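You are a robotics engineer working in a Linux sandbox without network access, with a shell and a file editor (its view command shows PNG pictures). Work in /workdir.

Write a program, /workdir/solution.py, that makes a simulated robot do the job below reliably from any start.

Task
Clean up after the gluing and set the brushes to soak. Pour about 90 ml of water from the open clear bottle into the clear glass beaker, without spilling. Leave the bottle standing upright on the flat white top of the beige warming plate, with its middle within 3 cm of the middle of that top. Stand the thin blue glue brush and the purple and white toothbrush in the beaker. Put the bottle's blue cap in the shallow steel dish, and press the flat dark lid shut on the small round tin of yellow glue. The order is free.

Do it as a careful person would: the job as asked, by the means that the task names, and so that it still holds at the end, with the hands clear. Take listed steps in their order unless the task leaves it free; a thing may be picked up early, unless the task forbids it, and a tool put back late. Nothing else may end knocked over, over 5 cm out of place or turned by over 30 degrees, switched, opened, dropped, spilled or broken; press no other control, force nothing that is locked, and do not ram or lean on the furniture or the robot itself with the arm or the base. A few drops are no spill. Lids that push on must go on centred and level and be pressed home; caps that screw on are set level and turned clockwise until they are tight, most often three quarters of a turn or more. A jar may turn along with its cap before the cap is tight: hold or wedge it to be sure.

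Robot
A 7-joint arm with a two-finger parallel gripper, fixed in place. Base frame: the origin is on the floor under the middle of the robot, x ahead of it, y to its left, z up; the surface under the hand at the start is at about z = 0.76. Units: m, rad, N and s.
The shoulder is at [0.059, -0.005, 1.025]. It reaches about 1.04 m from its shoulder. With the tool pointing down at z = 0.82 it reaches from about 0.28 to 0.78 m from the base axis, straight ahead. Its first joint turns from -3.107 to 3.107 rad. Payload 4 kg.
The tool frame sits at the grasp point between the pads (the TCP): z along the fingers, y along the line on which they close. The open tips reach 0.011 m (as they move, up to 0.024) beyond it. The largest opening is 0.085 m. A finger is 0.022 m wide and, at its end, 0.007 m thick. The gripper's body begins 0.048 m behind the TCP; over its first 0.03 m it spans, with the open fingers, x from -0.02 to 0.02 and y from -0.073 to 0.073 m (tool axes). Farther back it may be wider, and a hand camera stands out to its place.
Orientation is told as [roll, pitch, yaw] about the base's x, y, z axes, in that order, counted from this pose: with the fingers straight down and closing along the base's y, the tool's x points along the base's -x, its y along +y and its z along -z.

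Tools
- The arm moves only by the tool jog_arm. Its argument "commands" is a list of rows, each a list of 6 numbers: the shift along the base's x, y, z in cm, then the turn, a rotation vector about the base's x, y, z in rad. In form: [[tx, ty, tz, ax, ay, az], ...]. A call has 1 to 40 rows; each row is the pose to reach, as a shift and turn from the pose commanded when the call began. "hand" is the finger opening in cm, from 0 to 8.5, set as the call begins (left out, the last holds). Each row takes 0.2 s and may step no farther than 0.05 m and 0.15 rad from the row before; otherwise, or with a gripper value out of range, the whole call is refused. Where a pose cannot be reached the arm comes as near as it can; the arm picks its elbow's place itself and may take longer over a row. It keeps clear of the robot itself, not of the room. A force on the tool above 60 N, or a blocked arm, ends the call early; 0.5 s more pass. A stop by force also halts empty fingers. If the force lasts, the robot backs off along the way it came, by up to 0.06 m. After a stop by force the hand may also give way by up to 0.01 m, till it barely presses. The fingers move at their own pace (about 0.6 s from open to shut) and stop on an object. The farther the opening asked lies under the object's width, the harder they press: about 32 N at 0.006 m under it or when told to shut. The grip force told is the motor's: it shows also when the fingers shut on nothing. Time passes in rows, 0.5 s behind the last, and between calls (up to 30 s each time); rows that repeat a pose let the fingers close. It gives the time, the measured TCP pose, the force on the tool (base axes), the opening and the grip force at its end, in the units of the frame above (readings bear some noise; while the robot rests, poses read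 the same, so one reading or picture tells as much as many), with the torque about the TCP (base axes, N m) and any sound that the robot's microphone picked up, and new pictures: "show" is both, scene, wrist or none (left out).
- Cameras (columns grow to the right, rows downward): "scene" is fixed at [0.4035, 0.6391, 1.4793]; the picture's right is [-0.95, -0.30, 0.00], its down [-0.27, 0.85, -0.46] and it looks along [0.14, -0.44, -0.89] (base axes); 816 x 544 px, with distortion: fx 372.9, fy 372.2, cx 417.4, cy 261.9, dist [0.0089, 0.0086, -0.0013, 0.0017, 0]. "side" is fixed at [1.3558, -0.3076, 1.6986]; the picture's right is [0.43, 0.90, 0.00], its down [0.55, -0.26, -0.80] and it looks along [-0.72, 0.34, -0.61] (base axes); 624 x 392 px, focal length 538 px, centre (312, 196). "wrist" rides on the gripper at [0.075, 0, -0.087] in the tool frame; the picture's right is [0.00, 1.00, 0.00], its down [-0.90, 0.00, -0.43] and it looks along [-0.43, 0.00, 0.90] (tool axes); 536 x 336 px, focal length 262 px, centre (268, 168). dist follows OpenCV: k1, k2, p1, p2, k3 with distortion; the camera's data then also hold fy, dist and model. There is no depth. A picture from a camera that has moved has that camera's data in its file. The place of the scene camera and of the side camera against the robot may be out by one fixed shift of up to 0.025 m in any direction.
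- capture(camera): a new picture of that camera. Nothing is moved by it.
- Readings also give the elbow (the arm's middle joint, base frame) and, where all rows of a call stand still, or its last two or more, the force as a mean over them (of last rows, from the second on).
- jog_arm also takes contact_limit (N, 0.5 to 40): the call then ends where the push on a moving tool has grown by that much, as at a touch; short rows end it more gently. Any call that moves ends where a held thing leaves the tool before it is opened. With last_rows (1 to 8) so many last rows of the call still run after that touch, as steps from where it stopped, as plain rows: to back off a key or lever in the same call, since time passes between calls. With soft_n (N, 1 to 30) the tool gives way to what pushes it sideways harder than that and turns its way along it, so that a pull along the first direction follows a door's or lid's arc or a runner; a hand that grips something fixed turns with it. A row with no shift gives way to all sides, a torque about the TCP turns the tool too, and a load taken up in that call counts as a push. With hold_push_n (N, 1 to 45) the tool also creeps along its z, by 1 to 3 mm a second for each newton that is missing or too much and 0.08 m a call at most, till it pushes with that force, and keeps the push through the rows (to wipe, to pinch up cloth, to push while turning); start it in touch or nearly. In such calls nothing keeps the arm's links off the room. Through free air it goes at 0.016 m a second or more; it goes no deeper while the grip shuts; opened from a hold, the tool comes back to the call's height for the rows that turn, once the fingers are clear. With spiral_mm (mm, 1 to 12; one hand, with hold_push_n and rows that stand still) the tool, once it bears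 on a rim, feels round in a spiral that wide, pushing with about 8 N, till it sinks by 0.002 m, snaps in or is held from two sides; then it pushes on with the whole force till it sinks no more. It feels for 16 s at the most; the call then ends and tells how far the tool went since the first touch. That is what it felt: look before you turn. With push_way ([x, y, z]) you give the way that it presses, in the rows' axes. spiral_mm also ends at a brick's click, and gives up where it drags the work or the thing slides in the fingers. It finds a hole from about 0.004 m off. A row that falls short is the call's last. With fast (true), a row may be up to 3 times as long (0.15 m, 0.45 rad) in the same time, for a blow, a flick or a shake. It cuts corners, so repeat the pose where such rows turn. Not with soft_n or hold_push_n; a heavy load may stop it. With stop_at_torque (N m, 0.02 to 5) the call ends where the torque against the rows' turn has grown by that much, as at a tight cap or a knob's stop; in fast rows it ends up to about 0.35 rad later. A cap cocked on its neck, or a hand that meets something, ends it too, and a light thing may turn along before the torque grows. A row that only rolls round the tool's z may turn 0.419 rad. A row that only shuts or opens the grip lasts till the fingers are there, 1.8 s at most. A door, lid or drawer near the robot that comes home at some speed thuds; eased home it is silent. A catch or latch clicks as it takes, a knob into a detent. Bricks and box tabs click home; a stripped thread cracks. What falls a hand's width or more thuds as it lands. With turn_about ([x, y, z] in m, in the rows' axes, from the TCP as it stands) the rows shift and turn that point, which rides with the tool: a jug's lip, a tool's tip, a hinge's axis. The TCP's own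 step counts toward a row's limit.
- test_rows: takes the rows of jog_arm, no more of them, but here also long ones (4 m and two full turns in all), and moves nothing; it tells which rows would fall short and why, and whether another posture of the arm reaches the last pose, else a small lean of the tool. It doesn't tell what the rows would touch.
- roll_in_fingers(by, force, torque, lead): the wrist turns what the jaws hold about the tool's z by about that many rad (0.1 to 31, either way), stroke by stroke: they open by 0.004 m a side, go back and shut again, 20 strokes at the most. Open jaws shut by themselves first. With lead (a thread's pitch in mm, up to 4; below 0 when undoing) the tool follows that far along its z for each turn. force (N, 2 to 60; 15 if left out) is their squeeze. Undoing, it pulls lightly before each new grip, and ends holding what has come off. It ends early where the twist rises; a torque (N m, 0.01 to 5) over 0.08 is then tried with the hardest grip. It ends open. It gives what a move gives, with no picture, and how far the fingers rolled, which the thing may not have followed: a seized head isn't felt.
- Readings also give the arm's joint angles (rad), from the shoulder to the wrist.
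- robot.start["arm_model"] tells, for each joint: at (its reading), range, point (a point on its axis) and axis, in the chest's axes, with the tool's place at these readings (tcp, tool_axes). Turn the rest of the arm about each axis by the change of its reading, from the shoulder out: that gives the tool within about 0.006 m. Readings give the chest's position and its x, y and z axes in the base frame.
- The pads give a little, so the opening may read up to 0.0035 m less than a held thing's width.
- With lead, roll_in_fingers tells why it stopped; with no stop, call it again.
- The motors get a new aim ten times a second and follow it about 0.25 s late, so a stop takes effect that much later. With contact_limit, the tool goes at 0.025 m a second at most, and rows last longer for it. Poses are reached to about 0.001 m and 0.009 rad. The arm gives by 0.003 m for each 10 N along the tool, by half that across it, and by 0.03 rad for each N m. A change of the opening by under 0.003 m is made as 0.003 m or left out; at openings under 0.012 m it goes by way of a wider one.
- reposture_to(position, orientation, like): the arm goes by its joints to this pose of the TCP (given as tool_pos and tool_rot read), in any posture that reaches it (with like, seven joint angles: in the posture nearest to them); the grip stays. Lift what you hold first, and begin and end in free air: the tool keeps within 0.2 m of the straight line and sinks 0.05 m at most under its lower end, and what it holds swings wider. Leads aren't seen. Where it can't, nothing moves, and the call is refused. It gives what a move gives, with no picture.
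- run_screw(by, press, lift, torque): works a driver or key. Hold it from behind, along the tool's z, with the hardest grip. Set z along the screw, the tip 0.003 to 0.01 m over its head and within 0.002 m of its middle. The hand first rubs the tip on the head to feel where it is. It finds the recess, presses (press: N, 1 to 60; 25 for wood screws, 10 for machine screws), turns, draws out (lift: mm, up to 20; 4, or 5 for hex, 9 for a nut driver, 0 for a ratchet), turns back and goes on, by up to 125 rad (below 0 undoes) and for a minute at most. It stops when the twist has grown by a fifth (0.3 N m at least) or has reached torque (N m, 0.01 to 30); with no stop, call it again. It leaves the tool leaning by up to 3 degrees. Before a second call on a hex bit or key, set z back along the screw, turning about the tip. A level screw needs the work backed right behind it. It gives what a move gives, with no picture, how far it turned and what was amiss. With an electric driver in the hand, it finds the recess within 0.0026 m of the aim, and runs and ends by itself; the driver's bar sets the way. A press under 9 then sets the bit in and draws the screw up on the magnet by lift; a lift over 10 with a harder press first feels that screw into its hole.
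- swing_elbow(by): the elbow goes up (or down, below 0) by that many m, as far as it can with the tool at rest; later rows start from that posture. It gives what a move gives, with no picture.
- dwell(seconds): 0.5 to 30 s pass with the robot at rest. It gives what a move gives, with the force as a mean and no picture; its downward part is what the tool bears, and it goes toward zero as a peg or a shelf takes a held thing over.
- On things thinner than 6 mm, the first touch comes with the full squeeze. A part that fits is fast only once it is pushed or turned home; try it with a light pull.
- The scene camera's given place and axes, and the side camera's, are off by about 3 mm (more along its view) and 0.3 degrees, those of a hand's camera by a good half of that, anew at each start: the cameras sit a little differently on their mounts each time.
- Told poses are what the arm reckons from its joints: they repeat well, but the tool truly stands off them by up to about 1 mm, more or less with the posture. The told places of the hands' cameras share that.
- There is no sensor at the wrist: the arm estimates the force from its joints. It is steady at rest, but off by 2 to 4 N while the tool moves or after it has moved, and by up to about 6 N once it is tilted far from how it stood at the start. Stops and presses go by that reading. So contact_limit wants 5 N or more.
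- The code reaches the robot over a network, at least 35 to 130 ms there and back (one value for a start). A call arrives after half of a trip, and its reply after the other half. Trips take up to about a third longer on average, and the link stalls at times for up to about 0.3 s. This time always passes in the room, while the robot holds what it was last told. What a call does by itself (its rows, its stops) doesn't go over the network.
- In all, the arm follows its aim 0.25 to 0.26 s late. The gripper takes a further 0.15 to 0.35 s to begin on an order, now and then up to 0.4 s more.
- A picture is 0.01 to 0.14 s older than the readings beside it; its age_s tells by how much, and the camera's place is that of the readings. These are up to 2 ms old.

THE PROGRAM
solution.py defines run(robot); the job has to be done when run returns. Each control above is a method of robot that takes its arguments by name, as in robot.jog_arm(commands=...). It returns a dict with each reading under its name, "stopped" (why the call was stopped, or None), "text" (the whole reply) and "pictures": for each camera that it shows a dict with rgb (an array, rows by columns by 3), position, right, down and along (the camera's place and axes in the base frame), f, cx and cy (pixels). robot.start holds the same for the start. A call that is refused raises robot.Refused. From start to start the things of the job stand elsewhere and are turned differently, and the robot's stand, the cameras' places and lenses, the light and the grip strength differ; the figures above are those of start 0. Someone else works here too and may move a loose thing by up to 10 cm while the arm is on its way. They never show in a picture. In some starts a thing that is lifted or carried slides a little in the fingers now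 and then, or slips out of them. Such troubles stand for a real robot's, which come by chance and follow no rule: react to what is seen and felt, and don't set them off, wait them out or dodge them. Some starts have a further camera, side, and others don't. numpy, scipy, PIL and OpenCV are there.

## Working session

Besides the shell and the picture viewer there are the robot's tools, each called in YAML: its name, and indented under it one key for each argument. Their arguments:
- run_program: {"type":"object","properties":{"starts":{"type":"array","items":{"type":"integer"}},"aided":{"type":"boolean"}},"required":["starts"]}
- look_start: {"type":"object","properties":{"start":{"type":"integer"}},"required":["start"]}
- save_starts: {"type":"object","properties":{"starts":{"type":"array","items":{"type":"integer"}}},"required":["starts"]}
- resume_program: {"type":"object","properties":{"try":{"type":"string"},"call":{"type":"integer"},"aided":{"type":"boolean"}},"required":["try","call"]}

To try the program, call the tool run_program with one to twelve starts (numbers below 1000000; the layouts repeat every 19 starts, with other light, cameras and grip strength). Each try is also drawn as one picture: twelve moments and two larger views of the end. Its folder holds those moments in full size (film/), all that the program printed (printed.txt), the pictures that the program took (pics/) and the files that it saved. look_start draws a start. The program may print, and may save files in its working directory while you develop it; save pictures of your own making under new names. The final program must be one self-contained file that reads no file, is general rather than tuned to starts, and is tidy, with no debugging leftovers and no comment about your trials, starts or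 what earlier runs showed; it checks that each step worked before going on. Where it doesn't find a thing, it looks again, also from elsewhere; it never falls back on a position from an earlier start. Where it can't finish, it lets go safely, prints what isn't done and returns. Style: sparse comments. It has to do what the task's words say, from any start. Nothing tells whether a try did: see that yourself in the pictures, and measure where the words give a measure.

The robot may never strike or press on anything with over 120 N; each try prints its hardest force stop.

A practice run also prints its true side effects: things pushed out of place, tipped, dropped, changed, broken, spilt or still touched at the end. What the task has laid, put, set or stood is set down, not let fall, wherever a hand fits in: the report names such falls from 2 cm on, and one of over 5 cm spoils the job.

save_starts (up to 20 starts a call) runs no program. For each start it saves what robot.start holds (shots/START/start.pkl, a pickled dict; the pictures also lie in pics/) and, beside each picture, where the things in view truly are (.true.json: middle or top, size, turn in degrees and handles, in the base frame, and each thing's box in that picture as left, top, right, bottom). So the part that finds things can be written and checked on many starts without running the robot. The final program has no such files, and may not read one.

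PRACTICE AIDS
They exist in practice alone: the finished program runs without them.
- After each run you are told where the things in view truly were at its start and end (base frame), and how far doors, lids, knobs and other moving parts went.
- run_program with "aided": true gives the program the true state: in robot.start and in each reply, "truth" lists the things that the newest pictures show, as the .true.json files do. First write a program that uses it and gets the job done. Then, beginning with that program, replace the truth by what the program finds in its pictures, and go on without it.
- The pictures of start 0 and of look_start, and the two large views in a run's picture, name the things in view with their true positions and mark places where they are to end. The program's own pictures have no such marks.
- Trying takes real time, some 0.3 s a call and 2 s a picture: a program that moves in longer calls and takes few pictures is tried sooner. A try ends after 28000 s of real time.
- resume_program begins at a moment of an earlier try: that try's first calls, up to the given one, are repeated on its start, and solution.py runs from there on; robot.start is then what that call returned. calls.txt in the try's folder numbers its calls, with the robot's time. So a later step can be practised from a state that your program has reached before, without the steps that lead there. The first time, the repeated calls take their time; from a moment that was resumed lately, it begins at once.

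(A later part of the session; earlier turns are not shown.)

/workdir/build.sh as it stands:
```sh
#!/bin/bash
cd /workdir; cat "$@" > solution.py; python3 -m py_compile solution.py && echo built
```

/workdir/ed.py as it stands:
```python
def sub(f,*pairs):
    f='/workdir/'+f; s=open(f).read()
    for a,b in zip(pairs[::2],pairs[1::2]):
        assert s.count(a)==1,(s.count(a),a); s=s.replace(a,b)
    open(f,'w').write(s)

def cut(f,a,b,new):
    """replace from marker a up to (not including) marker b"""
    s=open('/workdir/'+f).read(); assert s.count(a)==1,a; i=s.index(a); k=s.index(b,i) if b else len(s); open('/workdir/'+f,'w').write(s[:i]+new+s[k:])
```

```bash
cd /workdir && cat src/h_job.py
```

```text
# ---------------------------------------------------------------- the job

WANTED_ML, LEAST_ML_PER_RAD = 90.0, 260.0
BOTTLE_GRIP, BOTTLE_LEAN, LOOK_TILT = 0.068, 0.96, 0.5
TWISTS = [-0.75, -0.4, 0.0, 0.4, 0.75]
DISH_FLOOR, TIN_RIM, LID_SEAT, SKIRT = 0.008, 0.02, 0.013, 0.0305


class Job(Hand):
    def __init__(self, robot):
        super().__init__(robot)
        self.poured, self.left, self.shut, self.standing = 0.0, None, False, {}

    # ---- water

    def pourings(self, held, head, side, twist):
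        """Legs from a look past the bottle at the beaker to the steepest tilt over it, `twist` aside of the hand's heading."""
        xy, balls = self.spots["beaker"].xy, with_load(hand_balls(0.07), "bottle", held)
        over = [compose(bottle_over(xy, head + twist, tilt), inverse(spun(held, twist)))
                for tilt in np.linspace(LOOK_TILT, TILTS[-1], 8)]
        view = sighting(hand_frame(head, BOTTLE_LEAN - LOOK_TILT), at_height(xy, 0.02), 0.28, 0.62 * side)
        return [Leg(pose, balls) for pose in (self.overhead(view), view, raised(view, 0.04), over[0])
                ] + [Leg(pose, balls, ["beaker"]) for pose in over[1:]]

    def pick_bottle(self, to_pour):
        pours = [np.linspace(-2.1, 2.1, 9), [-1, 1], TWISTS] if to_pour else [[0.0]] * 3
        head, nod, swing, side, twist = grid(HEADS, NODS, *pours)
        held = compose(inverse((BOTTLE_GRIP * UP, hand_frame(0.0, BOTTLE_LEAN))), (np.zeros(3), np.eye(3)))
        empty, full = hand_balls(OPEN), with_load(hand_balls(0.07), "bottle", held)

        def plan():
            xy, _, lift = self.spots["bottle"]
            grasp = np.tile(at_height(xy, lift + BOTTLE_GRIP), (len(head), 1)), hand_frame(head, BOTTLE_LEAN)
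            far, near, lifted = backed(grasp, 0.1), backed(grasp, 0.05), raised(backed(grasp, 0.018), 0.04)
            legs = [Leg(near, empty), Leg(grasp, empty), Leg(lifted, hand_balls(0.07)),
                    Leg(self.overhead(nodded(lifted, nod)), full)]
            legs += self.pourings(held, head + swing, side, twist) if to_pour else []
            legs = [Leg(self.overhead(nodded(far, 0.45)), empty), Leg(far, empty)
                    ] + [leg._replace(skip=[*leg.skip, "bottle"]) for leg in legs]
            return legs, 0.03 * np.abs(swing) + 0.1 * nod + 0.15 * np.abs(twist)

        self.grip(OPEN)
        _, (grasp, lifted, above, *_) = self.approach("bottle", plan, looks=2)
        self.close_on("bottle", grasp)
        self.trail = [above]
        self.go(lifted, step=0.01)
        self.retreat()
        self.refit(self.look())

    def check_seat(self):
        """A bottle that has slid far in the fingers would swing round when tilted: it has to be taken anew."""
        mouth = placed(self.held, LIP[2] * UP)
        if not self.sighted or norm(mouth - (LIP[2] - BOTTLE_GRIP) * UP @ hand_frame(0.0, BOTTLE_LEAN)) > 0.014:
            raise Failed("the bottle has slid in the fingers")

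    def tilted(self, head, tilt):
        """The tool pose for the bottle as it is held now, raised where the hand would come near the rim."""
        pose = self.carrying(bottle_over(self.spots["beaker"].xy, head, tilt))
        return raised(pose, np.clip(0.007 - self.room.hand_clearance(pose, hand_balls(self.gap)), 0, 0.03))

    def tilt(self, head, start, end, pace):
        if end > start:
            self.check_seat()
        self.go(*[self.tilted(head, tilt) for tilt in np.linspace(start, end, int(abs(end - start) / pace) + 2)[1:]])

    def watch(self):
        """A view that shows the bottle in the fingers and the beaker in its place."""
        view = self.look()
        self.refit(view)
        outline = np.r_[circle(0.021, 0.136), circle(0.036, 0.09), circle(0.036, 0.0)]
        if not rim_seen(view.without(placed(self.carried(), outline)), self.spots["beaker"].xy):
            self.stale.add("beaker")
            raise Failed("the beaker has left its place")
        return view

    def flowing(self):
        first = self.look()
        self.robot.dwell(seconds=1)
        return stirring(first, self.watch(), placed(self.carried(), LIP)) > 10

    def pour_some(self, head):
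        """Tilts till the water runs, then on by a little less than the bottle's shape says is wanted."""
        now = tilt_for(self.left + 25) if self.left else 1.0
        try:
            self.tilt(head, LOOK_TILT, now, 0.07)
            self.watch()
            while not self.left and now < TILTS[-1]:
                before, now = now, tilt_for(volume_at(now) - 15)
                self.tilt(head, before, now, 0.025)
                if self.flowing():
                    self.left = volume_at(now) + 7
            had, amount = self.left or VOLUMES[-1], np.interp(WANTED_ML - self.poured, [5, 30, 90], [2, 25, 63])
            end = min(tilt_for(had - amount), tilt_for(had) + amount / LEAST_ML_PER_RAD)
            self.tilt(head, now, end, 0.006)
            self.left = volume_at(end)
            self.poured += had - self.left
            self.robot.dwell(seconds=4)
        finally:
            self.tilt(head, np.arccos(self.carried()[1][2, 2]), LOOK_TILT, 0.07)

    def pour(self):
        if self.standing:
            raise Failed("a brush stands in the way")
        self.need("bottle", "beaker")
        self.pick_bottle(to_pour=True)
        self.check_seat()
        head, side, twist = grid(HEADS, [-1, 1], TWISTS)
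        index, (rise, *_) = self.approach("beaker", lambda: (self.pourings(self.held, head, side, twist), 0.15 * np.abs(twist)))
        beside, before, least, self.held = self.pose, self.view, self.poured, spun(self.held, twist[index])
        self.refit(before)
        for _ in range(5):
            self.step_to(rise, self.tilted(head[index] + twist[index], LOOK_TILT), step=0.025)
            self.pour_some(head[index] + twist[index])
            self.go(rise, beside, step=0.025)
            del self.trail[-2:]
            self.robot.dwell(seconds=1)
            held, expected = self.held, self.poured
            self.poured = gauge(before, self.watch(), self.spots["beaker"].xy, least)
            if self.held is not held:
                self.left += max(expected - self.poured, 0)
            if self.poured > WANTED_ML - 5 or self.left < VOLUMES[-1] + 0.1:
                break
            self.left = self.left if self.poured > 10 else None
        self.retreat()
        if not self.enough_poured():
            raise Failed("too little water has come out")

    def enough_poured(self):
        return self.poured > WANTED_ML - 12

    def park_bottle(self):
        if self.plate is None:
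            raise Failed("the warming plate is nowhere to be seen")
        if not self.load:
            self.pick_bottle(to_pour=False)
        self.set_down(Spot(self.plate, lift=PLATE_HEIGHT))

    def bottle_parked(self):
        if self.load or self.plate is None or self.lying("bottle"):
            return False
        views = self.inspect(at_height(self.plate, 0.12))
        score, _, xy = find_plate(views, Patch.around(self.plate, 0.2, 0.003))
        self.plate = xy if score > PLATE_LEAST else self.plate
        seen = self.detect("bottle", views, Patch.around(self.plate, 0.14, 0.0015), 0.1, PLATE_HEIGHT)
        return seen and norm(self.spots["bottle"].xy - self.plate) < 0.022

    # ---- cap and lid

    def nudge(self, xy, axis):
        """Tips the cap flat from its side."""
        way, side, lean = grid([axis, axis + np.pi], [-np.pi / 2, np.pi / 2], [0.0, 0.2, 0.4, 0.6])
        place, frame = pinch(xy, way + side, lean, 0.0, 0.034)
        first, last = ((place + ahead * heading(way), frame) for ahead in (-0.033, 0.01))
        crowded = self.room.clearance(at_height(xy, 0.02) + 0.037 * heading(way)[:, None], 0.025, ["cap"]) < 0
        legs = [Leg(pose, hand_balls(0.0), ["cap"]) for pose in (self.overhead(first), raised(first, 0.05), first, last)]
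        _, (_, hover, *push) = self.set_out(legs, lean + crowded)
        self.spots["cap"] = Spot(xy)
        self.stale.add("cap")
        self.grip(0.0)
        self.step_to(hover)
        self.attempt(*push, step=0.005, contact_limit=9)
        self.go(raised(self.pose, 0.05))
        self.retreat()
        self.grip(OPEN)

    def retrieve_cap(self):
        """Looks for the lost cap, which may have rolled off and lie on its side."""
        kind = ROUND["cap"]
        try:
            self.search("cap")
            xy = self.spots["cap"].xy
        except Failed:
            xy = find_rolled(self.scan(self.scan_poses()), Patch(*BENCH, 0.003), kind)[2]
        views, near = self.inspect(at_height(xy, 0.03)), Patch.around(xy, 0.07, 0.0015)
        score, axis, xy = find_rolled(views, near, kind)
        if score > max(0.6, round_score(views, near, kind).max()):
            self.nudge(xy, axis)

    def stow_cap(self):
        if not self.known("cap"):
            self.retrieve_cap()
        self.need("cap", "dish")
        down = self.fetch("cap", 0.009, "dish", DISH_FLOOR, 0.24)
        self.step_to(raised(down, 0.05))
        self.touch_down(down)
        self.release(Spot(self.spots["dish"].xy, lift=DISH_FLOOR))
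        self.retreat()

    def cap_stowed(self):
        if self.lying("cap"):
            return False
        views = self.revisit("dish", 0.02)
        return self.detect("cap", views, Patch.around(self.spots["dish"].xy, 0.055, 0.0015), lift=DISH_FLOOR)

    def hookings(self, xy, head):
        """Legs that hook one side of the tilted lid over the rim, draw the tin snug into it and lay the lid level."""
        way, scale = grid(np.arange(4) * np.pi / 2, [1.0, 0.65, 0.35])
        legs = []
        for ahead, height, tilt in (0.006, 0.03, 0.17), (0.006, -0.0035, 0.17), (-0.003, -0.0035, 0.17), (-0.0045, -0.004, 0):
            frame = about_z(head + way) @ about_y(scale * tilt)
            edge = at_height(xy, TIN_RIM + height) + (SKIRT + scale * ahead)[:, None] * heading(head + way)
            pose = self.carrying((edge - SKIRT * frame[..., 0], frame @ about_z(-way)))
            legs.append(Leg(pose, hand_balls(self.gap), ["tin"]) if legs else Leg(pose, self.balls()))
        return legs, 0.3 * (way == 0) + 1.5 * (1 - scale) ** 2

    def seat_lid(self):
        """Lays the lid over the tin's rim, from another side where it doesn't sink."""
        head = bearing(compose(self.fetch("lid", 0.0015, "tin", TIN_RIM, 0.17), self.held)[1][:, 0])
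        beside, tried = self.pose, []
        for _ in range(4):
            self.refit(self.view)
            legs, cost = self.hookings(fit_ring(self.view, self.spots["tin"].xy, *ROUND["tin"].rings[0][:2]), head)
            index, (_, *poses) = self.set_out(legs, cost + np.bincount(tried, minlength=len(cost)), steady=True)
            self.trail += [beside, raised(poses[-1], 0.05)]
            self.attempt(*poses, raised(poses[-1], -0.007), step=0.002, angle=0.03)
            self.check_hold()
            if "snap" in self.heard or self.carried()[0][2] < TABLE + TIN_RIM - 0.0032:
                return
            tried.append(index)
            self.go(self.trail.pop(), self.trail.pop(), step=0.015)
            if not self.confirm("tin"):
                break
        raise Failed("the lid doesn't go over the tin's rim")

    def press_lid(self):
        """Presses on the middle of the lid with shut fingers."""
        head, lean = grid(HEADS, [0.0, 0.2, 0.4, 0.6])

        def plan():
            top = pinch(self.spots["lid"].xy, head, lean, 0.0, LID_SEAT + ROUND["lid"].height)
            return [Leg(pose, hand_balls(0.05), ["lid", "tin"]) for pose in (self.overhead(top), raised(top, 0.06), top)], lean

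        self.grip(OPEN)
        _, (top,) = self.approach("lid", plan)
        self.grip(0.0)
        self.step_to(raised(top, 0.014), step=0.02)
        for depth in 0.012, 0.018, 0.024, 0.03:
            self.attempt(raised(top, -depth), step=0.002)
            self.shut = "snap" in self.heard or self.last["force"][2] > 27 and self.measured()[0][2] < top[0][2]
            if self.shut or self.last["force"][2] > 30:
                break
        self.retreat()

    def shut_tin(self):
        self.need("lid", "tin")
        self.heard = ""
        self.seat_lid()
        self.attempt(raised(self.pose, -0.009), step=0.002)
        self.shut, xy = "snap" in self.heard, self.carried()[0][:2]
        self.note("tin", Spot(xy))
        self.go(raised(self.measured(), 0.0005))
        self.release(Spot(xy, lift=LID_SEAT))
        self.retreat()
        if not self.shut:
            self.press_lid()

    def tin_shut(self):
        if self.lying("lid") or "tin" not in self.spots:
            return False
        xy = self.spots["tin"].xy
        views = self.inspect(at_height(xy, 0.02))
        return self.detect("lid", views, Patch.around(xy, 0.045, 0.001), lift=LID_SEAT) and self.shut

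    # ---- brushes

    def stick_grasps(self, name, spot, along, lean, flip, roll):
        way, axis = heading(spot.angle), place_at(name, spot)[0]
        place, frame = pinch(spot.xy, np.full(len(lean), spot.angle), lean, STICK[name].width, 0.0012 + 0.014 * np.abs(roll))
        grasp = compose((axis + along[:, None] * way, turn(roll[:, None] * way)), (place - axis, frame @ about_z(flip)))
        view = sighting(grasp[1], at_height(spot.xy, 0.0) + 0.065 * way, 0.23, up=0.1)
        return [Leg(self.overhead(view), hand_balls(OPEN)), Leg(view, hand_balls(OPEN), [name]),
                Leg(raised(grasp, 0.05), hand_balls(0.032), [name]), Leg(grasp, hand_balls(0.03), [name])]

    def end_grasps(self, name, spot):
        """Ways of taking a stick by the end of its handle so that it can be stood in the beaker."""
        kind = STICK[name]
        along, lean, flip, roll = grid([0.5, 1.0, 1.6], np.arange(0.0, 0.8, 0.15), [0.0, np.pi], [0.0])
        cost = 0.25 * np.abs(lean - 0.5) + 0.03 * flip + 0.08 * np.abs(along - 1)
        legs = self.stick_grasps(name, spot, np.minimum(along * 0.16 * kind.length, kind.length - 0.11), lean, flip, roll)
        return legs, cost, lambda i: self.possible(*self.dips(name, compose(inverse(take(legs[-1].pose, i)), place_at(name, spot))))

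    def any_grasps(self, name, spot):
        """Ways of taking a stick anywhere, rolled a little about it where the arm's reach needs that."""
        along, lean, flip, roll = grid(np.arange(0.015, STICK[name].handle + 0.02, 0.012), np.arange(-0.9, 0.95, 0.15),
                                       [0.0, np.pi], np.arange(-2, 3) * 0.12)
        cost = 0.1 * np.abs(lean) + 2 * np.abs(along - 0.06) + 5 * np.abs(roll)
        return self.stick_grasps(name, spot, along, lean, flip, roll), cost

    def pick_stick(self, name, grasps):
        self.grip(OPEN)
        _, (hover, grasp) = self.approach(name, lambda: grasps(name, self.spots[name]))
        self.grip(0.03)
        self.step_to(hover)
        self.close_on(name, grasp)
        self.retreat()
        self.check_hold()

    def lay_handy(self, name):
        """Lays the held stick on a free place among the other things, from which it can be taken by its end."""
        length = STICK[name].length
        corners = cv2.convexHull(np.float32(np.concatenate(self.ground)))
        x, y, angle = grid(*[np.arange(a, b, 0.025) for a, b in zip(corners.min(0)[0], corners.max(0)[0])], HEADS[::2])
        middle = np.c_[x, y, np.full(len(x), TABLE + 0.006)]
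        points = middle[:, None] + np.linspace(-0.5, 0.5, 12)[:, None] * length * heading(angle)[:, None]
        inside = np.array([min(cv2.pointPolygonTest(corners, tuple(p[i, :2]), True) for i in (0, -1)) for p in points])
        free = (inside > 0) & (self.room.clearance(points, 0.007) > 0.01)
        ends, angle = points[free, 0], angle[free]
        cost = 0.2 * np.abs(wrap(angle - bearing(ends))) + 0.5 * np.abs(norm(ends[:, :2]) - 0.5)
        found = []
        for index, _, _, score in self.ways(self.settings((ends, about_z(angle))), cost) if free.any() else ():
            spot = Spot(ends[index, :2], angle[index])
            ease = self.ease(*self.end_grasps(name, spot))
            found += [(score + ease, spot)] if ease > IMPOSSIBLE else []
            if len(found) == 12:
                break
        for _, spot in sorted(found, key=lambda f: -f[0]):
            with suppress(NoWay):
                return self.set_down(spot)
        raise NoWay(f"there is no better place for the {name}")

    def dips(self, name, held):
        """Ways of standing a stick in the beaker, bristles down."""
        kind, xy = STICK[name], self.spots["beaker"].xy
        head, slant, aside = grid(HEADS, [0.05, 0.2, 0.35], [-0.015, 0.015] if self.standing else [0.0])
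        balls, empty = with_load(hand_balls(kind.width), name, held), hand_balls(0.03)
        frame = about_z(head) @ about_y(np.pi / 2 - slant)
        ahead = 0.006 + 0.025 * slant  # a stick that sags in the fingers falls short
        tip = at_height(xy, 0.006) + ahead[:, None] * heading(head) + aside[:, None] * heading(head + np.pi / 2)
        down = compose((tip - kind.length * frame[..., 0], frame), inverse(held))
        cost = -0.3 * slant
        for other in self.standing.values():
            shaft = tip[:, None] - np.linspace(0, kind.length, 12)[:, None] * frame[:, None, :, 0]
            offset = shaft[:, :, None] - (other + np.r_[xy, 0])
            cost = cost + 30 * np.maximum(0.016 - np.hypot(norm(offset[..., :2]), np.maximum(offset[..., 2], 0)).min((1, 2)), 0)
        view = sighting(hand_frame(bearing(down[1][..., 1]) + np.pi / 2, CAMERA_TILT), at_height(xy, 0.095), 0.26, 0.32, 0.1)
        hover, away = raised(down, 0.115 + 0.035 * len(self.standing)), backed(down, 0.04)
        return [Leg(self.overhead(view), balls, [name]), Leg(view, balls, [name]), Leg(hover, balls, [name]),
                Leg(down, empty), Leg(away, empty), Leg(raised(away, 0.115), empty)], cost

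    def soak(self, name):
        self.need(name, "beaker")
        if not self.possible(*self.end_grasps(name, self.spots[name])):
            self.pick_stick(name, self.any_grasps)
            self.lay_handy(name)
        self.pick_stick(name, self.end_grasps)
        _, (hover, down, _, above) = self.approach("beaker", lambda: self.dips(name, self.held))
        self.step_to(hover)
        self.check_hold()
        self.step_to(raised(down, 0.1), step=0.02)
        self.attempt(down, step=0.004, contact_limit=6)
        self.check_hold()
        if self.measured()[0][2] > down[0][2] + 0.025:
            raise Failed(f"the {name} doesn't go into the beaker")
        self.release(None)
        self.stale.add(name)
        self.trail[-1:] = [above]
        self.go(backed(self.pose, 0.04), step=0.015)
        self.retreat()

    def stands(self, name, views):
        xy = self.spots["beaker"].xy
        score, points = find_standing(views, xy, STICK[name])
        self.standing.pop(name, None)
        if score > 0.55:
            self.standing[name] = points - np.r_[xy, 0]
            self.room.cylinders[name] = [(p[:2], 0.008, p[2] - TABLE + 0.004) for p in points[12::2]]
        return name in self.standing

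    def soaking(self, name):
        if self.lying(name):
            return False
        self.need("beaker")
        views = self.inspect(at_height(self.spots["beaker"].xy, 0.08))
        return self.stands(name, views) or self.stands(name, self.revisit("beaker", 0.08))
```

```bash
cd /workdir && cat src/i_run.py; cat exp/r_roll.py; cat runs/033_start74002/printed.txt | head -60; sed -n 50,100p runs/033_start74002/calls.txt | cut -c1-220; ls runs/033_start74002/pics | head -100
```

```text
    # ---- the whole

    def steps(self):
        """Each step with its check."""
        steps = {"pour the water": (self.pour, self.enough_poured),
                 "park the bottle": (self.park_bottle, self.bottle_parked),
                 "put the cap in the dish": (self.stow_cap, self.cap_stowed),
                 "shut the tin": (self.shut_tin, self.tin_shut)}
        for name in STICK:
            steps[f"stand the {name} in the beaker"] = partial(self.soak, name), partial(self.soaking, name)
        return steps

    def tried(self, action, title):
        """False if the action fails or says so."""
        try:
            result = action()
            return result is None or bool(result)
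        except (Failed, ValueError, self.robot.Refused) as trouble:
            print(f"{title}: {trouble}")
            self.recover()
            if isinstance(trouble, NoWay):
                self.room.leeway = min(self.room.leeway + 0.003, 0.006)
            return False

    def work(self):
        """Goes through the steps till all are found done in one round. Returns those that are not."""
        for tries in (3, 2, 1, 0):
            undone = []
            for title, (action, check) in self.steps().items():
                self.room.leeway = 0.0
                if not self.tried(check, title):
                    undone.append(title)
                    waits = title.startswith("stand") and tries > 1 and not self.enough_poured()
                    for _ in range(0 if waits else tries):
                        self.tried(action, title)
                        if self.tried(check, title):
                            break
            if not undone:
                break
        return undone


def run(robot):
    job = Job(robot)
    undone = job.work() if job.tried(job.survey, "look round") else list(job.steps())
    print("Not done: " + "; ".join(undone) if undone else "The job is done.")
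def run(robot):
    job=Job(robot); job.survey(); peak=[0]
    close_on=job.close_on; follow=job.follow
    def told(poses,**o):
        ok=follow(poses,**o)
        if not ok and 'contact_limit' not in o:
            import traceback
            print('STOP',[f.name for f in traceback.extract_stack()[-7:-1]],'aim',poses[-1][0].round(3),'at',job.last['tool_pos'],job.last['tool_rot'],'q',job.joints,job.last['text'][-330:].split('chest axes')[-1])
        return ok
    job.follow=told
    def watched(name,pose,*a):
        grip=job.grip
        def g(gap):
            if gap==0: peak[0]=np.round(job.last['force'],1)
            grip(gap)
        job.grip=g
        try: close_on(name,pose,*a)
        finally: del job.grip
    job.close_on=watched
    for name,r in [('glue brush',.24),('glue brush',-.24),('glue brush',.12),('toothbrush',.24),('toothbrush',-.24)]:
        def grasps(name,spot):
            legs,cost=job.any_grasps(name,spot); roll=np.tile(np.arange(-2,3)*.12,len(cost)//5)
            return legs,cost+50*np.abs(roll-r)
        try:
            job.pick_stick(name,grasps); up=job.held[1][:,2]
            txt=f"{name} roll {up[1]:+.2f} lean {up[0]:+.2f} force {peak[0]} gap {job.gap:.4f}"
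            job.lay_handy(name); was=job.spots[name]
            job.inspect(at_height(was.xy,0.)); job.confirm(name); now=job.spots[name]
            print(txt,'laid off by',(1000*(now.xy-was.xy)).round(0),round(float(wrap(now.angle-was.angle)),2))
        except Failed as e: print(name,r,'FAILED',e); job.recover()
glue brush 0.24 FAILED the arm was stopped on its way
glue brush roll -0.24 lean -0.29 force [ 0.4 -0.6  1.1] gap 0.0115 laid off by [-0. -3.] -0.0
glue brush roll -0.12 lean +0.56 force [ 0.4 -0.7  0.6] gap 0.0119 laid off by [-0.  1.] 0.0
toothbrush roll +0.24 lean +0.42 force [ 0.3 -2.1  0.3] gap 0.0123 laid off by [-1. -0.] 0.0
STOP ['run', 'pick_stick', 'watched', 'close_on', 'g', 'grip'] aim [0.334 0.303 0.79 ] at [0.3342, 0.3049, 0.7937] [0.239, 0.145, -3.107] q [ 1.042  0.681  0.028  1.868  0.346  0.749 -1.274] : [[1.0, 0.0, 0.0], [0.0, 1.0, 0.0], [0.0, 0.0, 1.0]]
stopped in row 3: the held thing left the tool; the commanded pose is now the measured one
toothbrush -0.24 FAILED the toothbrush isn't in the fingers
50 83.5 s jog_arm
51 85.7 s jog_arm
52 92.8 s reposture_to
53 95.1 s jog_arm
54 97.5 s jog_arm
55 101.3 s reposture_to
56 101.3 s capture
57 103.7 s reposture_to
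58 103.7 s capture
59 105.5 s reposture_to
60 105.5 s capture
61 107.8 s reposture_to
62 107.9 s capture
63 110.2 s reposture_to
64 110.3 s capture
65 111.8 s reposture_to
66 111.9 s capture
67 116.8 s reposture_to
68 118.8 s jog_arm
69 118.9 s capture
70 121.4 s jog_arm
71 122.5 s jog_arm
72 125.5 s jog_arm
73 127.7 s jog_arm
74 128.8 s jog_arm
75 130.0 s jog_arm
76 131.9 s jog_arm
77 138.9 s reposture_to
78 141.7 s jog_arm
79 142.9 s jog_arm
80 145.6 s jog_arm
81 147.8 s jog_arm
82 149.3 s jog_arm
83 151.5 s jog_arm
84 158.3 s reposture_to
85 158.3 s capture
86 159.9 s jog_arm
87 159.9 s capture
88 160.0 s capture
89 162.5 s jog_arm
90 168.1 s reposture_to
91 170.4 s jog_arm
92 170.5 s capture
93 173.0 s jog_arm
94 174.2 s jog_arm
95 177.1 s jog_arm
96 179.3 s jog_arm
97 180.4 s jog_arm
98 181.6 s jog_arm
99 183.7 s jog_arm
100 194.4 s reposture_to
000_scene.json
000_scene.png
000_side.json
000_side.png
000_wrist.json
000_wrist.png
003_wrist.json
003_wrist.png
005_wrist.json
005_wrist.png
007_wrist.json
007_wrist.png
010_wrist.json
010_wrist.png
012_wrist.json
012_wrist.png
014_wrist.json
014_wrist.png
017_wrist.json
017_wrist.png
019_wrist.json
019_wrist.png
021_wrist.json
021_wrist.png
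024_wrist.json
024_wrist.png
026_wrist.json
026_wrist.png
028_wrist.json
028_wrist.png
031_wrist.json
031_wrist.png
033_wrist.json
033_wrist.png
035_wrist.json
035_wrist.png
038_wrist.json
038_wrist.png
040_wrist.json
040_wrist.png
042_wrist.json
042_wrist.png
045_wrist.json
045_wrist.png
047_wrist.json
047_wrist.png
053_wrist.json
053_wrist.png
069_wrist.json
069_wrist.png
071_wrist.json
071_wrist.png
073_wrist.json
073_wrist.png
076_wrist.json
076_wrist.png
078_wrist.json
078_wrist.png
080_wrist.json
080_wrist.png
084_wrist.json
084_wrist.png
105_wrist.json
105_wrist.png
108_wrist.json
108_wrist.png
109_wrist.json
109_wrist.png
114_wrist.json
114_wrist.png
133_wrist.json
133_wrist.png
135_wrist.json
135_wrist.png
136_wrist.json
136_wrist.png
141_wrist.json
141_wrist.png
160_wrist.json
160_wrist.png
162_wrist.json
162_wrist.png
163_wrist.json
163_wrist.png
167_wrist.json
167_wrist.png
```

```bash
cd /workdir && cat src/g_hand.py; cat src/e_arm.py
```

```text
# ---------------------------------------------------------------- taking up and setting down

NODS = [0.0, 0.5]


def pinch(xy, head, lean, width, low):
    """The tool pose that puts the pads round a flat thing with their lowest corner at the height `low`."""
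    tip = tip_reach(width)
    back = tip * np.sin(lean) - 0.011 * np.cos(lean) * np.clip(lean / 0.7, -1, 1)
    height = low + tip * np.cos(lean) + 0.011 * np.abs(np.sin(lean))
    return at_height((0, 0), height) + np.r_[xy, 0] - back[..., None] * heading(head), hand_frame(head, lean)


def width_of(name):
    return STICK[name].width if name in STICK else 2 * ROUND[name].radius


class Hand(Bench):
    def holds(self):
        return abs(self.gap - width_of(self.load)) < 0.006 and self.last["finger_force"] > 5

    def check_hold(self):
        if not self.holds():
            raise Failed(f"the {self.load} isn't in the fingers")

    def balls(self):
        return with_load(hand_balls(self.gap), self.load, self.held)

    def carrying(self, place):
        """The tool pose that has the held thing at that place."""
        return compose(place, inverse(self.held))

    def carried(self):
        return compose(self.measured(), self.held)

    def refit(self, view):
        self.check_hold()
        fit = (fit_lid if self.load == "lid" else fit_bottle)(view, self.measured(), self.held)
        self.held, self.sighted = fit or self.held, bool(fit)

    def close_on(self, name, pose, opening=OPEN):
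        if opening < OPEN:
            self.grip(opening)
        self.trail.append(self.pose)
        if not self.attempt(pose, step=0.005, contact_limit=9):
            self.stale.add(name)
            raise Failed(f"the hand met something on its way to the {name}")
        self.grip(0.0)
        place = self.place_of(name)
        if name in ROUND:
            place = place[0], about_z(bearing(pose[1][:, 0]))
        self.load, self.held = name, compose(inverse(self.measured()), place)
        self.held[0][1] = 0.0
        del self.room.cylinders[name]
        self.check_hold()

    def touch_down(self, pose):
        self.step_to(raised(pose, 0.014), step=0.02)
        self.check_hold()
        if self.attempt(raised(pose, -0.012), step=0.002, contact_limit=6):
            raise Failed(f"there is nothing under the {self.load}")
        self.check_hold()

    def release(self, spot, room=0.016):
        name, self.load = self.load, None
        self.grip(self.gap + room)
        if spot:
            self.note(name, spot)

    def bringings(self, name, held, target, height, distance):
        """Legs for carrying a flat thing up to another, looking at that from the distance, and laying it on it."""
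        xy, balls = self.spots[target].xy, with_load(hand_balls(width_of(name)), name, held)
        head, farther = grid(HEADS, [0.0, 0.035, 0.07])
        down = compose((at_height(xy, height), about_z(head)), inverse(held))
        view = sighting(down[1], at_height(xy, 0.02), (distance + farther)[:, None], up=0.28)
        return [Leg(self.overhead(view), balls, [name]), Leg(view, balls, [name]), Leg(raised(down, 0.05), balls, [name]),
                Leg(down, hand_balls(width_of(name) + 0.016), [name, target])], 4 * farther

    def fetch(self, name, low, target, height, distance):
        """Picks up a flat round thing and takes it near another. Returns the pose in which it rests on that."""
        width, leans = width_of(name), np.arange(0, 0.85, 0.1)
        grips = inverse(pinch((0, 0), 0 * leans, leans, width, low))
        ease = [self.ease(*self.bringings(name, compose(take(grips, i), (TABLE * UP, np.eye(3))), target, height, distance))
                for i in range(len(leans))]
        head, lean = grid(HEADS, leans)

        def plan():
            xy, _, lift = self.spots[name]
            grasp = pinch(xy, head, lean, width, low + lift)
            hover = raised(grasp, 0.06)
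            return [Leg(self.overhead(hover), hand_balls(OPEN)), Leg(hover, hand_balls(OPEN), [name]),
                    Leg(grasp, hand_balls(min(width + 0.022, OPEN)), [name])], 0.3 * lean - np.interp(lean, leans, ease)

        self.grip(OPEN)
        _, (grasp,) = self.approach(name, plan)
        self.close_on(name, grasp, width + 0.022)
        self.go(self.trail.pop(), step=0.015)
        self.check_hold()
        return self.approach(target, lambda: self.bringings(name, self.held, target, height, distance))[1][-1]

    def settings(self, place, nod=0.0):
        """Legs for setting the held thing down at these places and drawing the hand off it."""
        down, balls = self.carrying(place), self.balls()
        empty = hand_balls(min(self.gap + 0.016, OPEN))
        hover, away = raised(down, 0.05), backed(down, 0.09) if self.load == "bottle" else raised(down, 0.05)
        return [Leg(self.overhead(nodded(hover, nod)), balls), Leg(hover, balls), Leg(down, empty), Leg(away, empty),
                Leg(self.overhead(nodded(away, nod)), empty)]

    def set_down(self, spot):
        name = self.load
        angles, nod = grid([spot.angle] if name in STICK else HEADS, NODS if name == "bottle" else [0.0])
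        legs = self.settings(place_at(name, spot._replace(angle=angles)), nod)
        index, (_, hover, down, away, above) = self.set_out(legs, 0.3 * nod, steady=name == "bottle")
        self.step_to(hover, step=0.025)
        if name == "bottle":
            self.refit(self.look())
            down = self.carrying(place_at(name, spot._replace(angle=angles[index])))
        self.touch_down(down)
        self.release(spot)
        self.trail = [above]
        self.go(away, step=0.015)
        self.retreat()

    def put_back(self):
        """Sets what is held down where it came from, or else on a free place near there."""
        home, body = self.spots[self.load], body_balls(self.load)
        offsets = np.r_[np.zeros((1, 3)), circle(0.02, 0.0, 6), circle(0.045, 0.0, 8), circle(0.075, 0.0, 10)]
        spots = [Spot(home.xy + offset[:2], home.angle) for offset in offsets]
        spots = [s for s in spots if self.room.clearance(placed(place_at(self.load, s), body[:, :3]), body[:, 3]) > 0]
        for spot in [home] * (self.load == "bottle" and home.lift > 0) + spots:
            with suppress(NoWay):
                return self.set_down(spot)
        raise NoWay(f"there is no place for the {self.load}")

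    def let_go(self):
        """Lowers what is held till it rests on something, and takes the hand off it."""
        (place, frame), name = self.carried(), self.load
        spot = Spot(place[:2], bearing(frame[:, 0]))
        down = self.carrying(place_at(name, spot))
        self.attempt((self.pose[0], down[1]), step=0.02)
        self.attempt(raised(down, -0.005), step=0.005, contact_limit=6)
        self.release(spot)
        self.stale.add(name)
        self.attempt(backed(self.pose, 0.09), self.overhead(backed(self.pose, 0.09)), step=0.015)

    def recover(self):
        """Gets the hand out, and what it holds back on the bench."""
        for _ in range(3):
            try:
                if self.load and not self.holds():
                    self.spots[self.load] = Spot(self.carried()[0][:2])
                    self.stale.add(self.load)
                    self.release(None, 0.03)
                self.retreat()
                return self.put_back() if self.load else None
            except Failed:
                self.trail = self.trail[:-1]
        self.trail = []
        if self.load:
            self.let_go()


# ---------------------------------------------------------------- moving

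Leg = namedtuple("Leg", "pose balls skip", defaults=[()])
TRAVEL_HEIGHT = 0.31
IMPOSSIBLE = -9.0


class Arm:
    def __init__(self, robot):
        self.robot, self.last = robot, robot.start
        self.kin, self.room = Kinematics(robot.start), Room()
        self.room.cylinders["arm"] = [(self.kin.shoulder[:2], 0.06, self.kin.shoulder[2] - TABLE + 0.06)]
        self.pose, self.heard = self.measured(), ""

    def measured(self):
        frame = Rotation.from_euler("xyz", self.last["tool_rot"]).as_matrix() @ TOOL_DOWN
        return np.array(self.last["tool_pos"], float), frame

    @property
    def joints(self):
        return np.array(self.last["joint angles"], float)

    @property
    def gap(self):
        return self.last["finger_gap"]

    def follow(self, poses, **options):
        """Returns False if the arm stopped or fell short."""
        for i in range(0, len(poses), 40):
            part = poses[i:i + 40]
            rows = [np.r_[100 * (p - self.pose[0]), turn_of(r @ self.pose[1].T)].tolist() for p, r in part]
            self.last = self.robot.jog_arm(commands=rows, **options)
            self.heard += self.last["text"].partition("heard:")[2].partition("\n")[0]
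            if self.last["stopped"] or "out of reach" in self.last["text"]:
                self.pose = self.measured()
                return False
            self.pose = part[-1]
        return True

    def attempt(self, *poses, step=0.035, angle=0.1, **options):
        path = route([self.pose, *poses], step, angle)[1:]
        return self.follow(path + path[-1:], **options)

    def go(self, *poses, **options):
        if not self.attempt(*poses, **options):
            raise Failed("the arm was stopped on its way")
        real = self.measured()
        if norm(real[0] - self.pose[0]) > 0.0018 or norm(turn_of(real[1] @ self.pose[1].T)) > 0.015:
            self.pose = real

    def grip(self, gap):
        self.follow([self.pose] * 6, hand=100 * float(np.clip(gap, 0, 0.085)))

    def reposture(self, pose, q):
        rot = Rotation.from_matrix(pose[1] @ TOOL_DOWN).as_euler("xyz")
        try:
            self.last = self.robot.reposture_to(position=pose[0].tolist(), orientation=rot.tolist(), like=q.tolist())
        except self.robot.Refused:
            return False
        self.pose = self.measured()
        if self.last["stopped"]:
            raise Failed("the arm was stopped on its way")
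        arrived = norm(self.pose[0] - pose[0]) < 0.004
        if arrived:
            self.pose = pose
        return arrived

    def overhead(self, pose):
        """A pose high above this one, drawn in as far as the arm's reach needs."""
        place = pose[0] + np.maximum(TABLE + TRAVEL_HEIGHT - pose[0][..., 2:], 0) * UP
        wrist = place - self.kin.lengths[2] * pose[1][..., 2] - self.kin.shoulder
        most = np.sqrt(np.maximum((self.kin.lengths[:2].sum() - 0.04) ** 2 - wrist[..., 2] ** 2, 0))
        return place - np.maximum(norm(wrist[..., :2]) - most, 0)[..., None] * heading(bearing(wrist)), pose[1]

    def rehearse(self, q, path):
        """Follows the path in thought. Returns the least room left to the joints' limits and to the arm's links."""
        slack, clear = np.full(len(q), 1.0), np.full(len(q), 1.0)
        for pose in path:
            before = q
            q, error, points = self.kin.track(q, pose, 2)
            lost = (error > 0.002) | (np.abs(q - before).max(1) > 0.5)
            slack = np.minimum(slack, np.where(lost, -1, self.kin.slack(q)))
            clear = np.minimum(clear, self.room.arm_clearance(points))
        return slack, clear

    def ways(self, legs, cost, from_here=False):
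        """Candidates for which all legs can be moved, best first, each as (index, poses, first posture, score)."""
        if from_here:
            legs = [legs[0]._replace(pose=self.pose)] + legs
        clear = np.full(len(cost), 1.0)
        for before, leg in zip(legs, legs[1:]):
            alive = np.flatnonzero(clear > 0)
            for pose in line(take(before.pose, alive), take(leg.pose, alive), 0.02, 0.15) if len(alive) else ():
                clear[alive] = np.minimum(clear[alive], self.room.hand_clearance(pose, leg.balls, leg.skip))
        merit = np.interp(clear, [0.0, 0.007, 0.025], [0.0, 0.45, 0.75]) - cost
        free = np.array([i for i in np.argsort(-merit) if clear[i] > 0], int)
        for part in np.split(free, np.arange(300, len(free), 300)) if len(free) else ():
            index, swivel = grid(part, [0.0] if from_here else [0.0, -0.35, 0.35, -0.7, 0.7])
            poses = [take(leg.pose, index) for leg in legs]
            q = np.tile(self.joints, (len(index), 1)) if from_here else self.kin.posture(poses[0], swivel)
            slack, links = self.rehearse(q, route(poses))
            score = merit[index] + np.minimum(slack, 0.4) + 6 * np.minimum(links, 0.04) - 0.08 * np.abs(swivel)
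            good = np.array([i for i in np.argsort(-score) if slack[i] > 0.08 and links[i] > 0], int)
            for i in good[np.sort(np.unique(index[good], return_index=True)[1])][:30]:
                yield index[i], [take(pose, i) for pose in poses[from_here:]], q[i], score[i]

    def ease(self, legs, cost, leads_on=lambda index: True):
        return next((score for index, _, _, score in self.ways(legs, cost) if leads_on(index)), IMPOSSIBLE)

    def possible(self, *plan):
        return self.ease(*plan) > IMPOSSIBLE

    def set_out(self, legs, cost, leads_on=lambda index: True, steady=False):
        """Goes to the first leg of the best candidate, in a straight line if `steady`. Returns its index and its poses."""
        for index, poses, q, _ in self.ways(legs, cost, steady):
            if not leads_on(index):
                continue
            if steady:
                self.go(poses[0], step=0.025)
                return index, poses
            if self.reposture(poses[0], q):
                slack, links = self.rehearse(self.joints[None], route(poses))
                if slack[0] > 0.04 and links[0] > -0.005:
                    return index, poses
        raise NoWay("the arm finds no free way")
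```

```bash
cd /workdir && ls -t | head -20; cat t100.py
```

```text
runs
__pycache__
solution.py
exp
b.txt
a.txt
t101.py
t100.py
t99.py
bak
t98.py
t97.py
t96.py
stand.pkl
t95.txt
t95.py
t94.py
t93.py
cv.py
"""t100.py seed count: whole job, dry, on layouts recombined from the 19"""
exec(open('t52.py').read().split("if __name__")[0])
LAY=[layout(n) for n in range(19)]
Dry.check_seat=lambda s:None
def td(s,pose):
    s.step_to(raised(pose,.014),step=.02); s.attempt(pose,step=.002)
Dry.touch_down=td
def soak(s,name):
    keep={}
    rel=s.release
    def release(spot,*a):
        if spot is None: keep['c']=s.carried()
        rel(spot,*a)
    s.release=release
    try: Job.soak(s,name)
    finally: del s.release
    xy=s.spots['beaker'].xy; p,R=keep['c']; tip=p+STICK[name].length*R[:,0]; way=bearing(-R[:,0])
    axis=unit(at_height(xy,.097)+.029*heading(way)-tip); pts=tip+np.linspace(0,STICK[name].length,24)[:,None]*axis
    s.standing[name]=pts-np.r_[xy,0]; s.room.cylinders[name]=[(q[:2],.008,q[2]-TABLE+.004) for q in pts[12::2]]
Dry.soak=soak
ORDER=['cap','lid','toothbrush','dish','beaker','bottle','tin','glue brush']
def made(seed):
    rng=np.random.default_rng(seed); f=ROOMS[rng.integers(len(ROOMS))]; j=room(f); j.ground=[]
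    for k in ORDER[2:]: j.room.cylinders.pop(k,None)
    for k in ('pot','dispenser','cap','lid'):
        if k in j.spots: j.note(k,j.spots[k])
    for k in ORDER[2:]:
        ground=list(j.ground)
        for _ in range(300):
            pl,S=LAY[rng.integers(19)]; s=S[k]; jit=rng.normal(0,.008 if k=='toothbrush' else .02,2)
            if k in STICK:
                c=s.xy+STICK[k].length/2*heading(s.angle)[:2]-pl+j.plate+jit; a=rng.uniform(-np.pi,np.pi) if k=='glue brush' else s.angle+rng.normal(0,.15)
                s=Spot(c-STICK[k].length/2*heading(a)[:2],a)
            else: s=Spot(s.xy-pl+j.plate+jit)
            j.ground=list(ground); j.note(k,s)
            c=np.array([[*xy,TABLE+.008] for xy,r,_ in j.room.cylinders[k]]); r=np.array([r for _,r,_ in j.room.cylinders[k]])
            if min(j.room.clearance(c[i:i+1],r[i],[k]) for i in range(len(c)))>.008 and (c[:,0]-r).min()>j.plate[0]-.322 and .29<norm(c[:,:2].mean(0))<.89: break
    return f,j
def whole(seed,which='wpclgt'):
    f,j=made(seed); out=[]; t=time.time()
    where=' '.join(f"{k[:4]}{(j.spots[k].xy-j.plate).round(3).tolist()}" for k in ORDER[2:])
    steps=dict(w=(j.pour,()),p=(j.park_bottle,()),c=(j.stow_cap,()),l=(j.shut_tin,()),g=(j.soak,('glue brush',)),t=(j.soak,('toothbrush',)))
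    todo=list(which)
    for rnd in range(2):
        left=[]
        for c in todo:
            if c in 'gt' and 'w' in left and rnd==0: left.append(c); continue
            fn,a=steps[c]
            for lee in (0,.003,.006):
                j.log=[]; j.room.leeway=lee
                try: fn(*a); out.append(f"{c}{'+'*int(lee/.003)}{min(x[1] for x in j.log)-int(lee*1000)}"); break
                except Failed as e:
                    n=len(j.log); err=e
                    try: j.recover()
                    except Exception as x: out.append(f'RECOVER {x!r}')
                    j.stale.clear()
            else: out.append(f'{c}:fail@{n}({str(err)[:14]})'); left.append(c)
        if 'w' in todo and 'w' not in left and rnd: 
            try: j.park_bottle()
            except Failed: left.append('p')
        todo=left
    return f"{seed} {'FAIL '+''.join(todo) if todo else 'ok'} L{int(f[6:-4])%19} {' '.join(out)} {time.time()-t:.0f}s"+(' '+where if 'fail' in ''.join(out) else '')
if __name__=='__main__':
    import time
    seeds=range(int(sys.argv[1]),int(sys.argv[2])) if sys.argv[1]!='s' else map(int,sys.argv[2:])
    for n in seeds: print(whole(n),flush=True)
```

```bash
cd /workdir && cat a.txt b.txt | cut -c1-160 | tail -40; grep -n "def tip_reach" -A8 src/*.py
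```

```text
7 ok L2 w26 p56 c34 l23 g9 t23 21s
16 ok L17 w35 p57 c25 l24 g9 t36 25s
30 ok L3 w19 p49 c26 l19 g9 t4 26s
40 ok L18 w20 p51 c34 l21 g7 t37 22s
48 ok L4 w36 p50 c22 l18 g19 t15 32s
49 ok L1 w37 p51 c29 l22 g9 t14 28s
59 ok L16 w19 p49 c33 l7 g7 t20 22s
165 ok L1 w25 p53 c26 l22 g++-5 t31 27s
src/b_kin.py:62:def tip_reach(gap):
src/b_kin.py-63-    """How far the finger tips stand beyond the TCP."""
src/b_kin.py-64-    return np.sqrt(0.057 ** 2 - (gap / 2 - 0.005) ** 2) - 0.0322
src/b_kin.py-65-
src/b_kin.py-66-
src/b_kin.py-67-def hand_balls(gap):
src/b_kin.py-68-    """Balls (x, y, z, radius in the tool frame) that cover the hand."""
src/b_kin.py-69-    tip, half = tip_reach(gap), gap / 2
src/b_kin.py-70-    balls = [(0, 0, z, 0.046) for z in (-0.115, -0.15, -0.19, -0.23, -0.27)]
```

```bash
cd /workdir && PYTHONPATH=. python3 - <<'E'
from ed import sub
sub('src/h_job.py','0.0012 + 0.014 * np.abs(roll)','0.0012 + 0.007 * np.abs(roll)','np.arange(-2, 3) * 0.12','np.arange(-2, 3) * 0.1','5 * np.abs(roll)','6 * np.abs(roll)')
E
head -5 t52.py; ./build.sh src/[a-z]_*.py
(python3 t100.py s 7 16 30 40 > a.txt &  python3 t100.py s 48 49 59 165 > b.txt; wait); cat a.txt b.txt | cut -c1-200
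```

```text
"""t52.py seed count [things]: dry runs on real surveyed rooms with one thing moved"""
exec(open('dry.py').read())
ROOMS=sorted(glob.glob('rooms/*.pkl'))
def room(f):
    S,H,pl=pickle.load(open(f,'rb')); j=Dry(Robot()); j.plate=pl; j.log=[]; j.room.furnish(Patch(*BENCH,.0025),H)
built
7 ok L2 w26 p56 c34 l23 g12 t22 22s
16 ok L17 w35 p57 c25 l24 g9 t36 25s
30 ok L3 w19 p49 c26 l19 g9 t4 25s
40 ok L18 w20 p51 c34 l21 g7 t37 22s
48 ok L4 w36 p50 c22 l18 g19 t15 34s
49 ok L1 w37 p51 c29 l22 g9 t14 28s
59 ok L16 w19 p49 c33 l7 g9 t21 24s
165 FAIL g L1 w25 p53 c26 l22 g:fail@0(the arm finds ) t27 g:fail@0(the arm finds ) 24s toot[-0.292, 0.613] dish[-0.122, 0.394] beak[-0.283, 0.442] bott[-0.188, 0.321] tin[0.193, 0.268] glue[0.136, 0.
```

```bash
cd /workdir && sed -i 's/\.24/.2/g; s/\.12/.1/g' exp/r_roll.py && grep -n "\.2\b\|\.1\b" exp/r_roll.py | cut -c1-200; cat b.sh; ./build.sh src/[a-z]_*.py exp/r_roll.py; tail -5 solution.py
```

```text
20:    for name,r in [('glue brush',.2),('glue brush',-.2),('glue brush',.1),('toothbrush',.2),('toothbrush',-.2)]:
22:            legs,cost=job.any_grasps(name,spot); roll=np.tile(np.arange(-2,3)*.1,len(cost)//5)
#!/bin/bash
cd /workdir; ./build.sh src/[a-z]_*.py exp/dev.py exp/e8.py "$@"
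built
            txt=f"{name} roll {up[1]:+.2f} lean {up[0]:+.2f} force {peak[0]} gap {job.gap:.4f}"
            job.lay_handy(name); was=job.spots[name]
            job.inspect(at_height(was.xy,0.)); job.confirm(name); now=job.spots[name]
            print(txt,'laid off by',(1000*(now.xy-was.xy)).round(0),round(float(wrap(now.angle-was.angle)),2))
        except Failed as e: print(name,r,'FAILED',e); job.recover()
```

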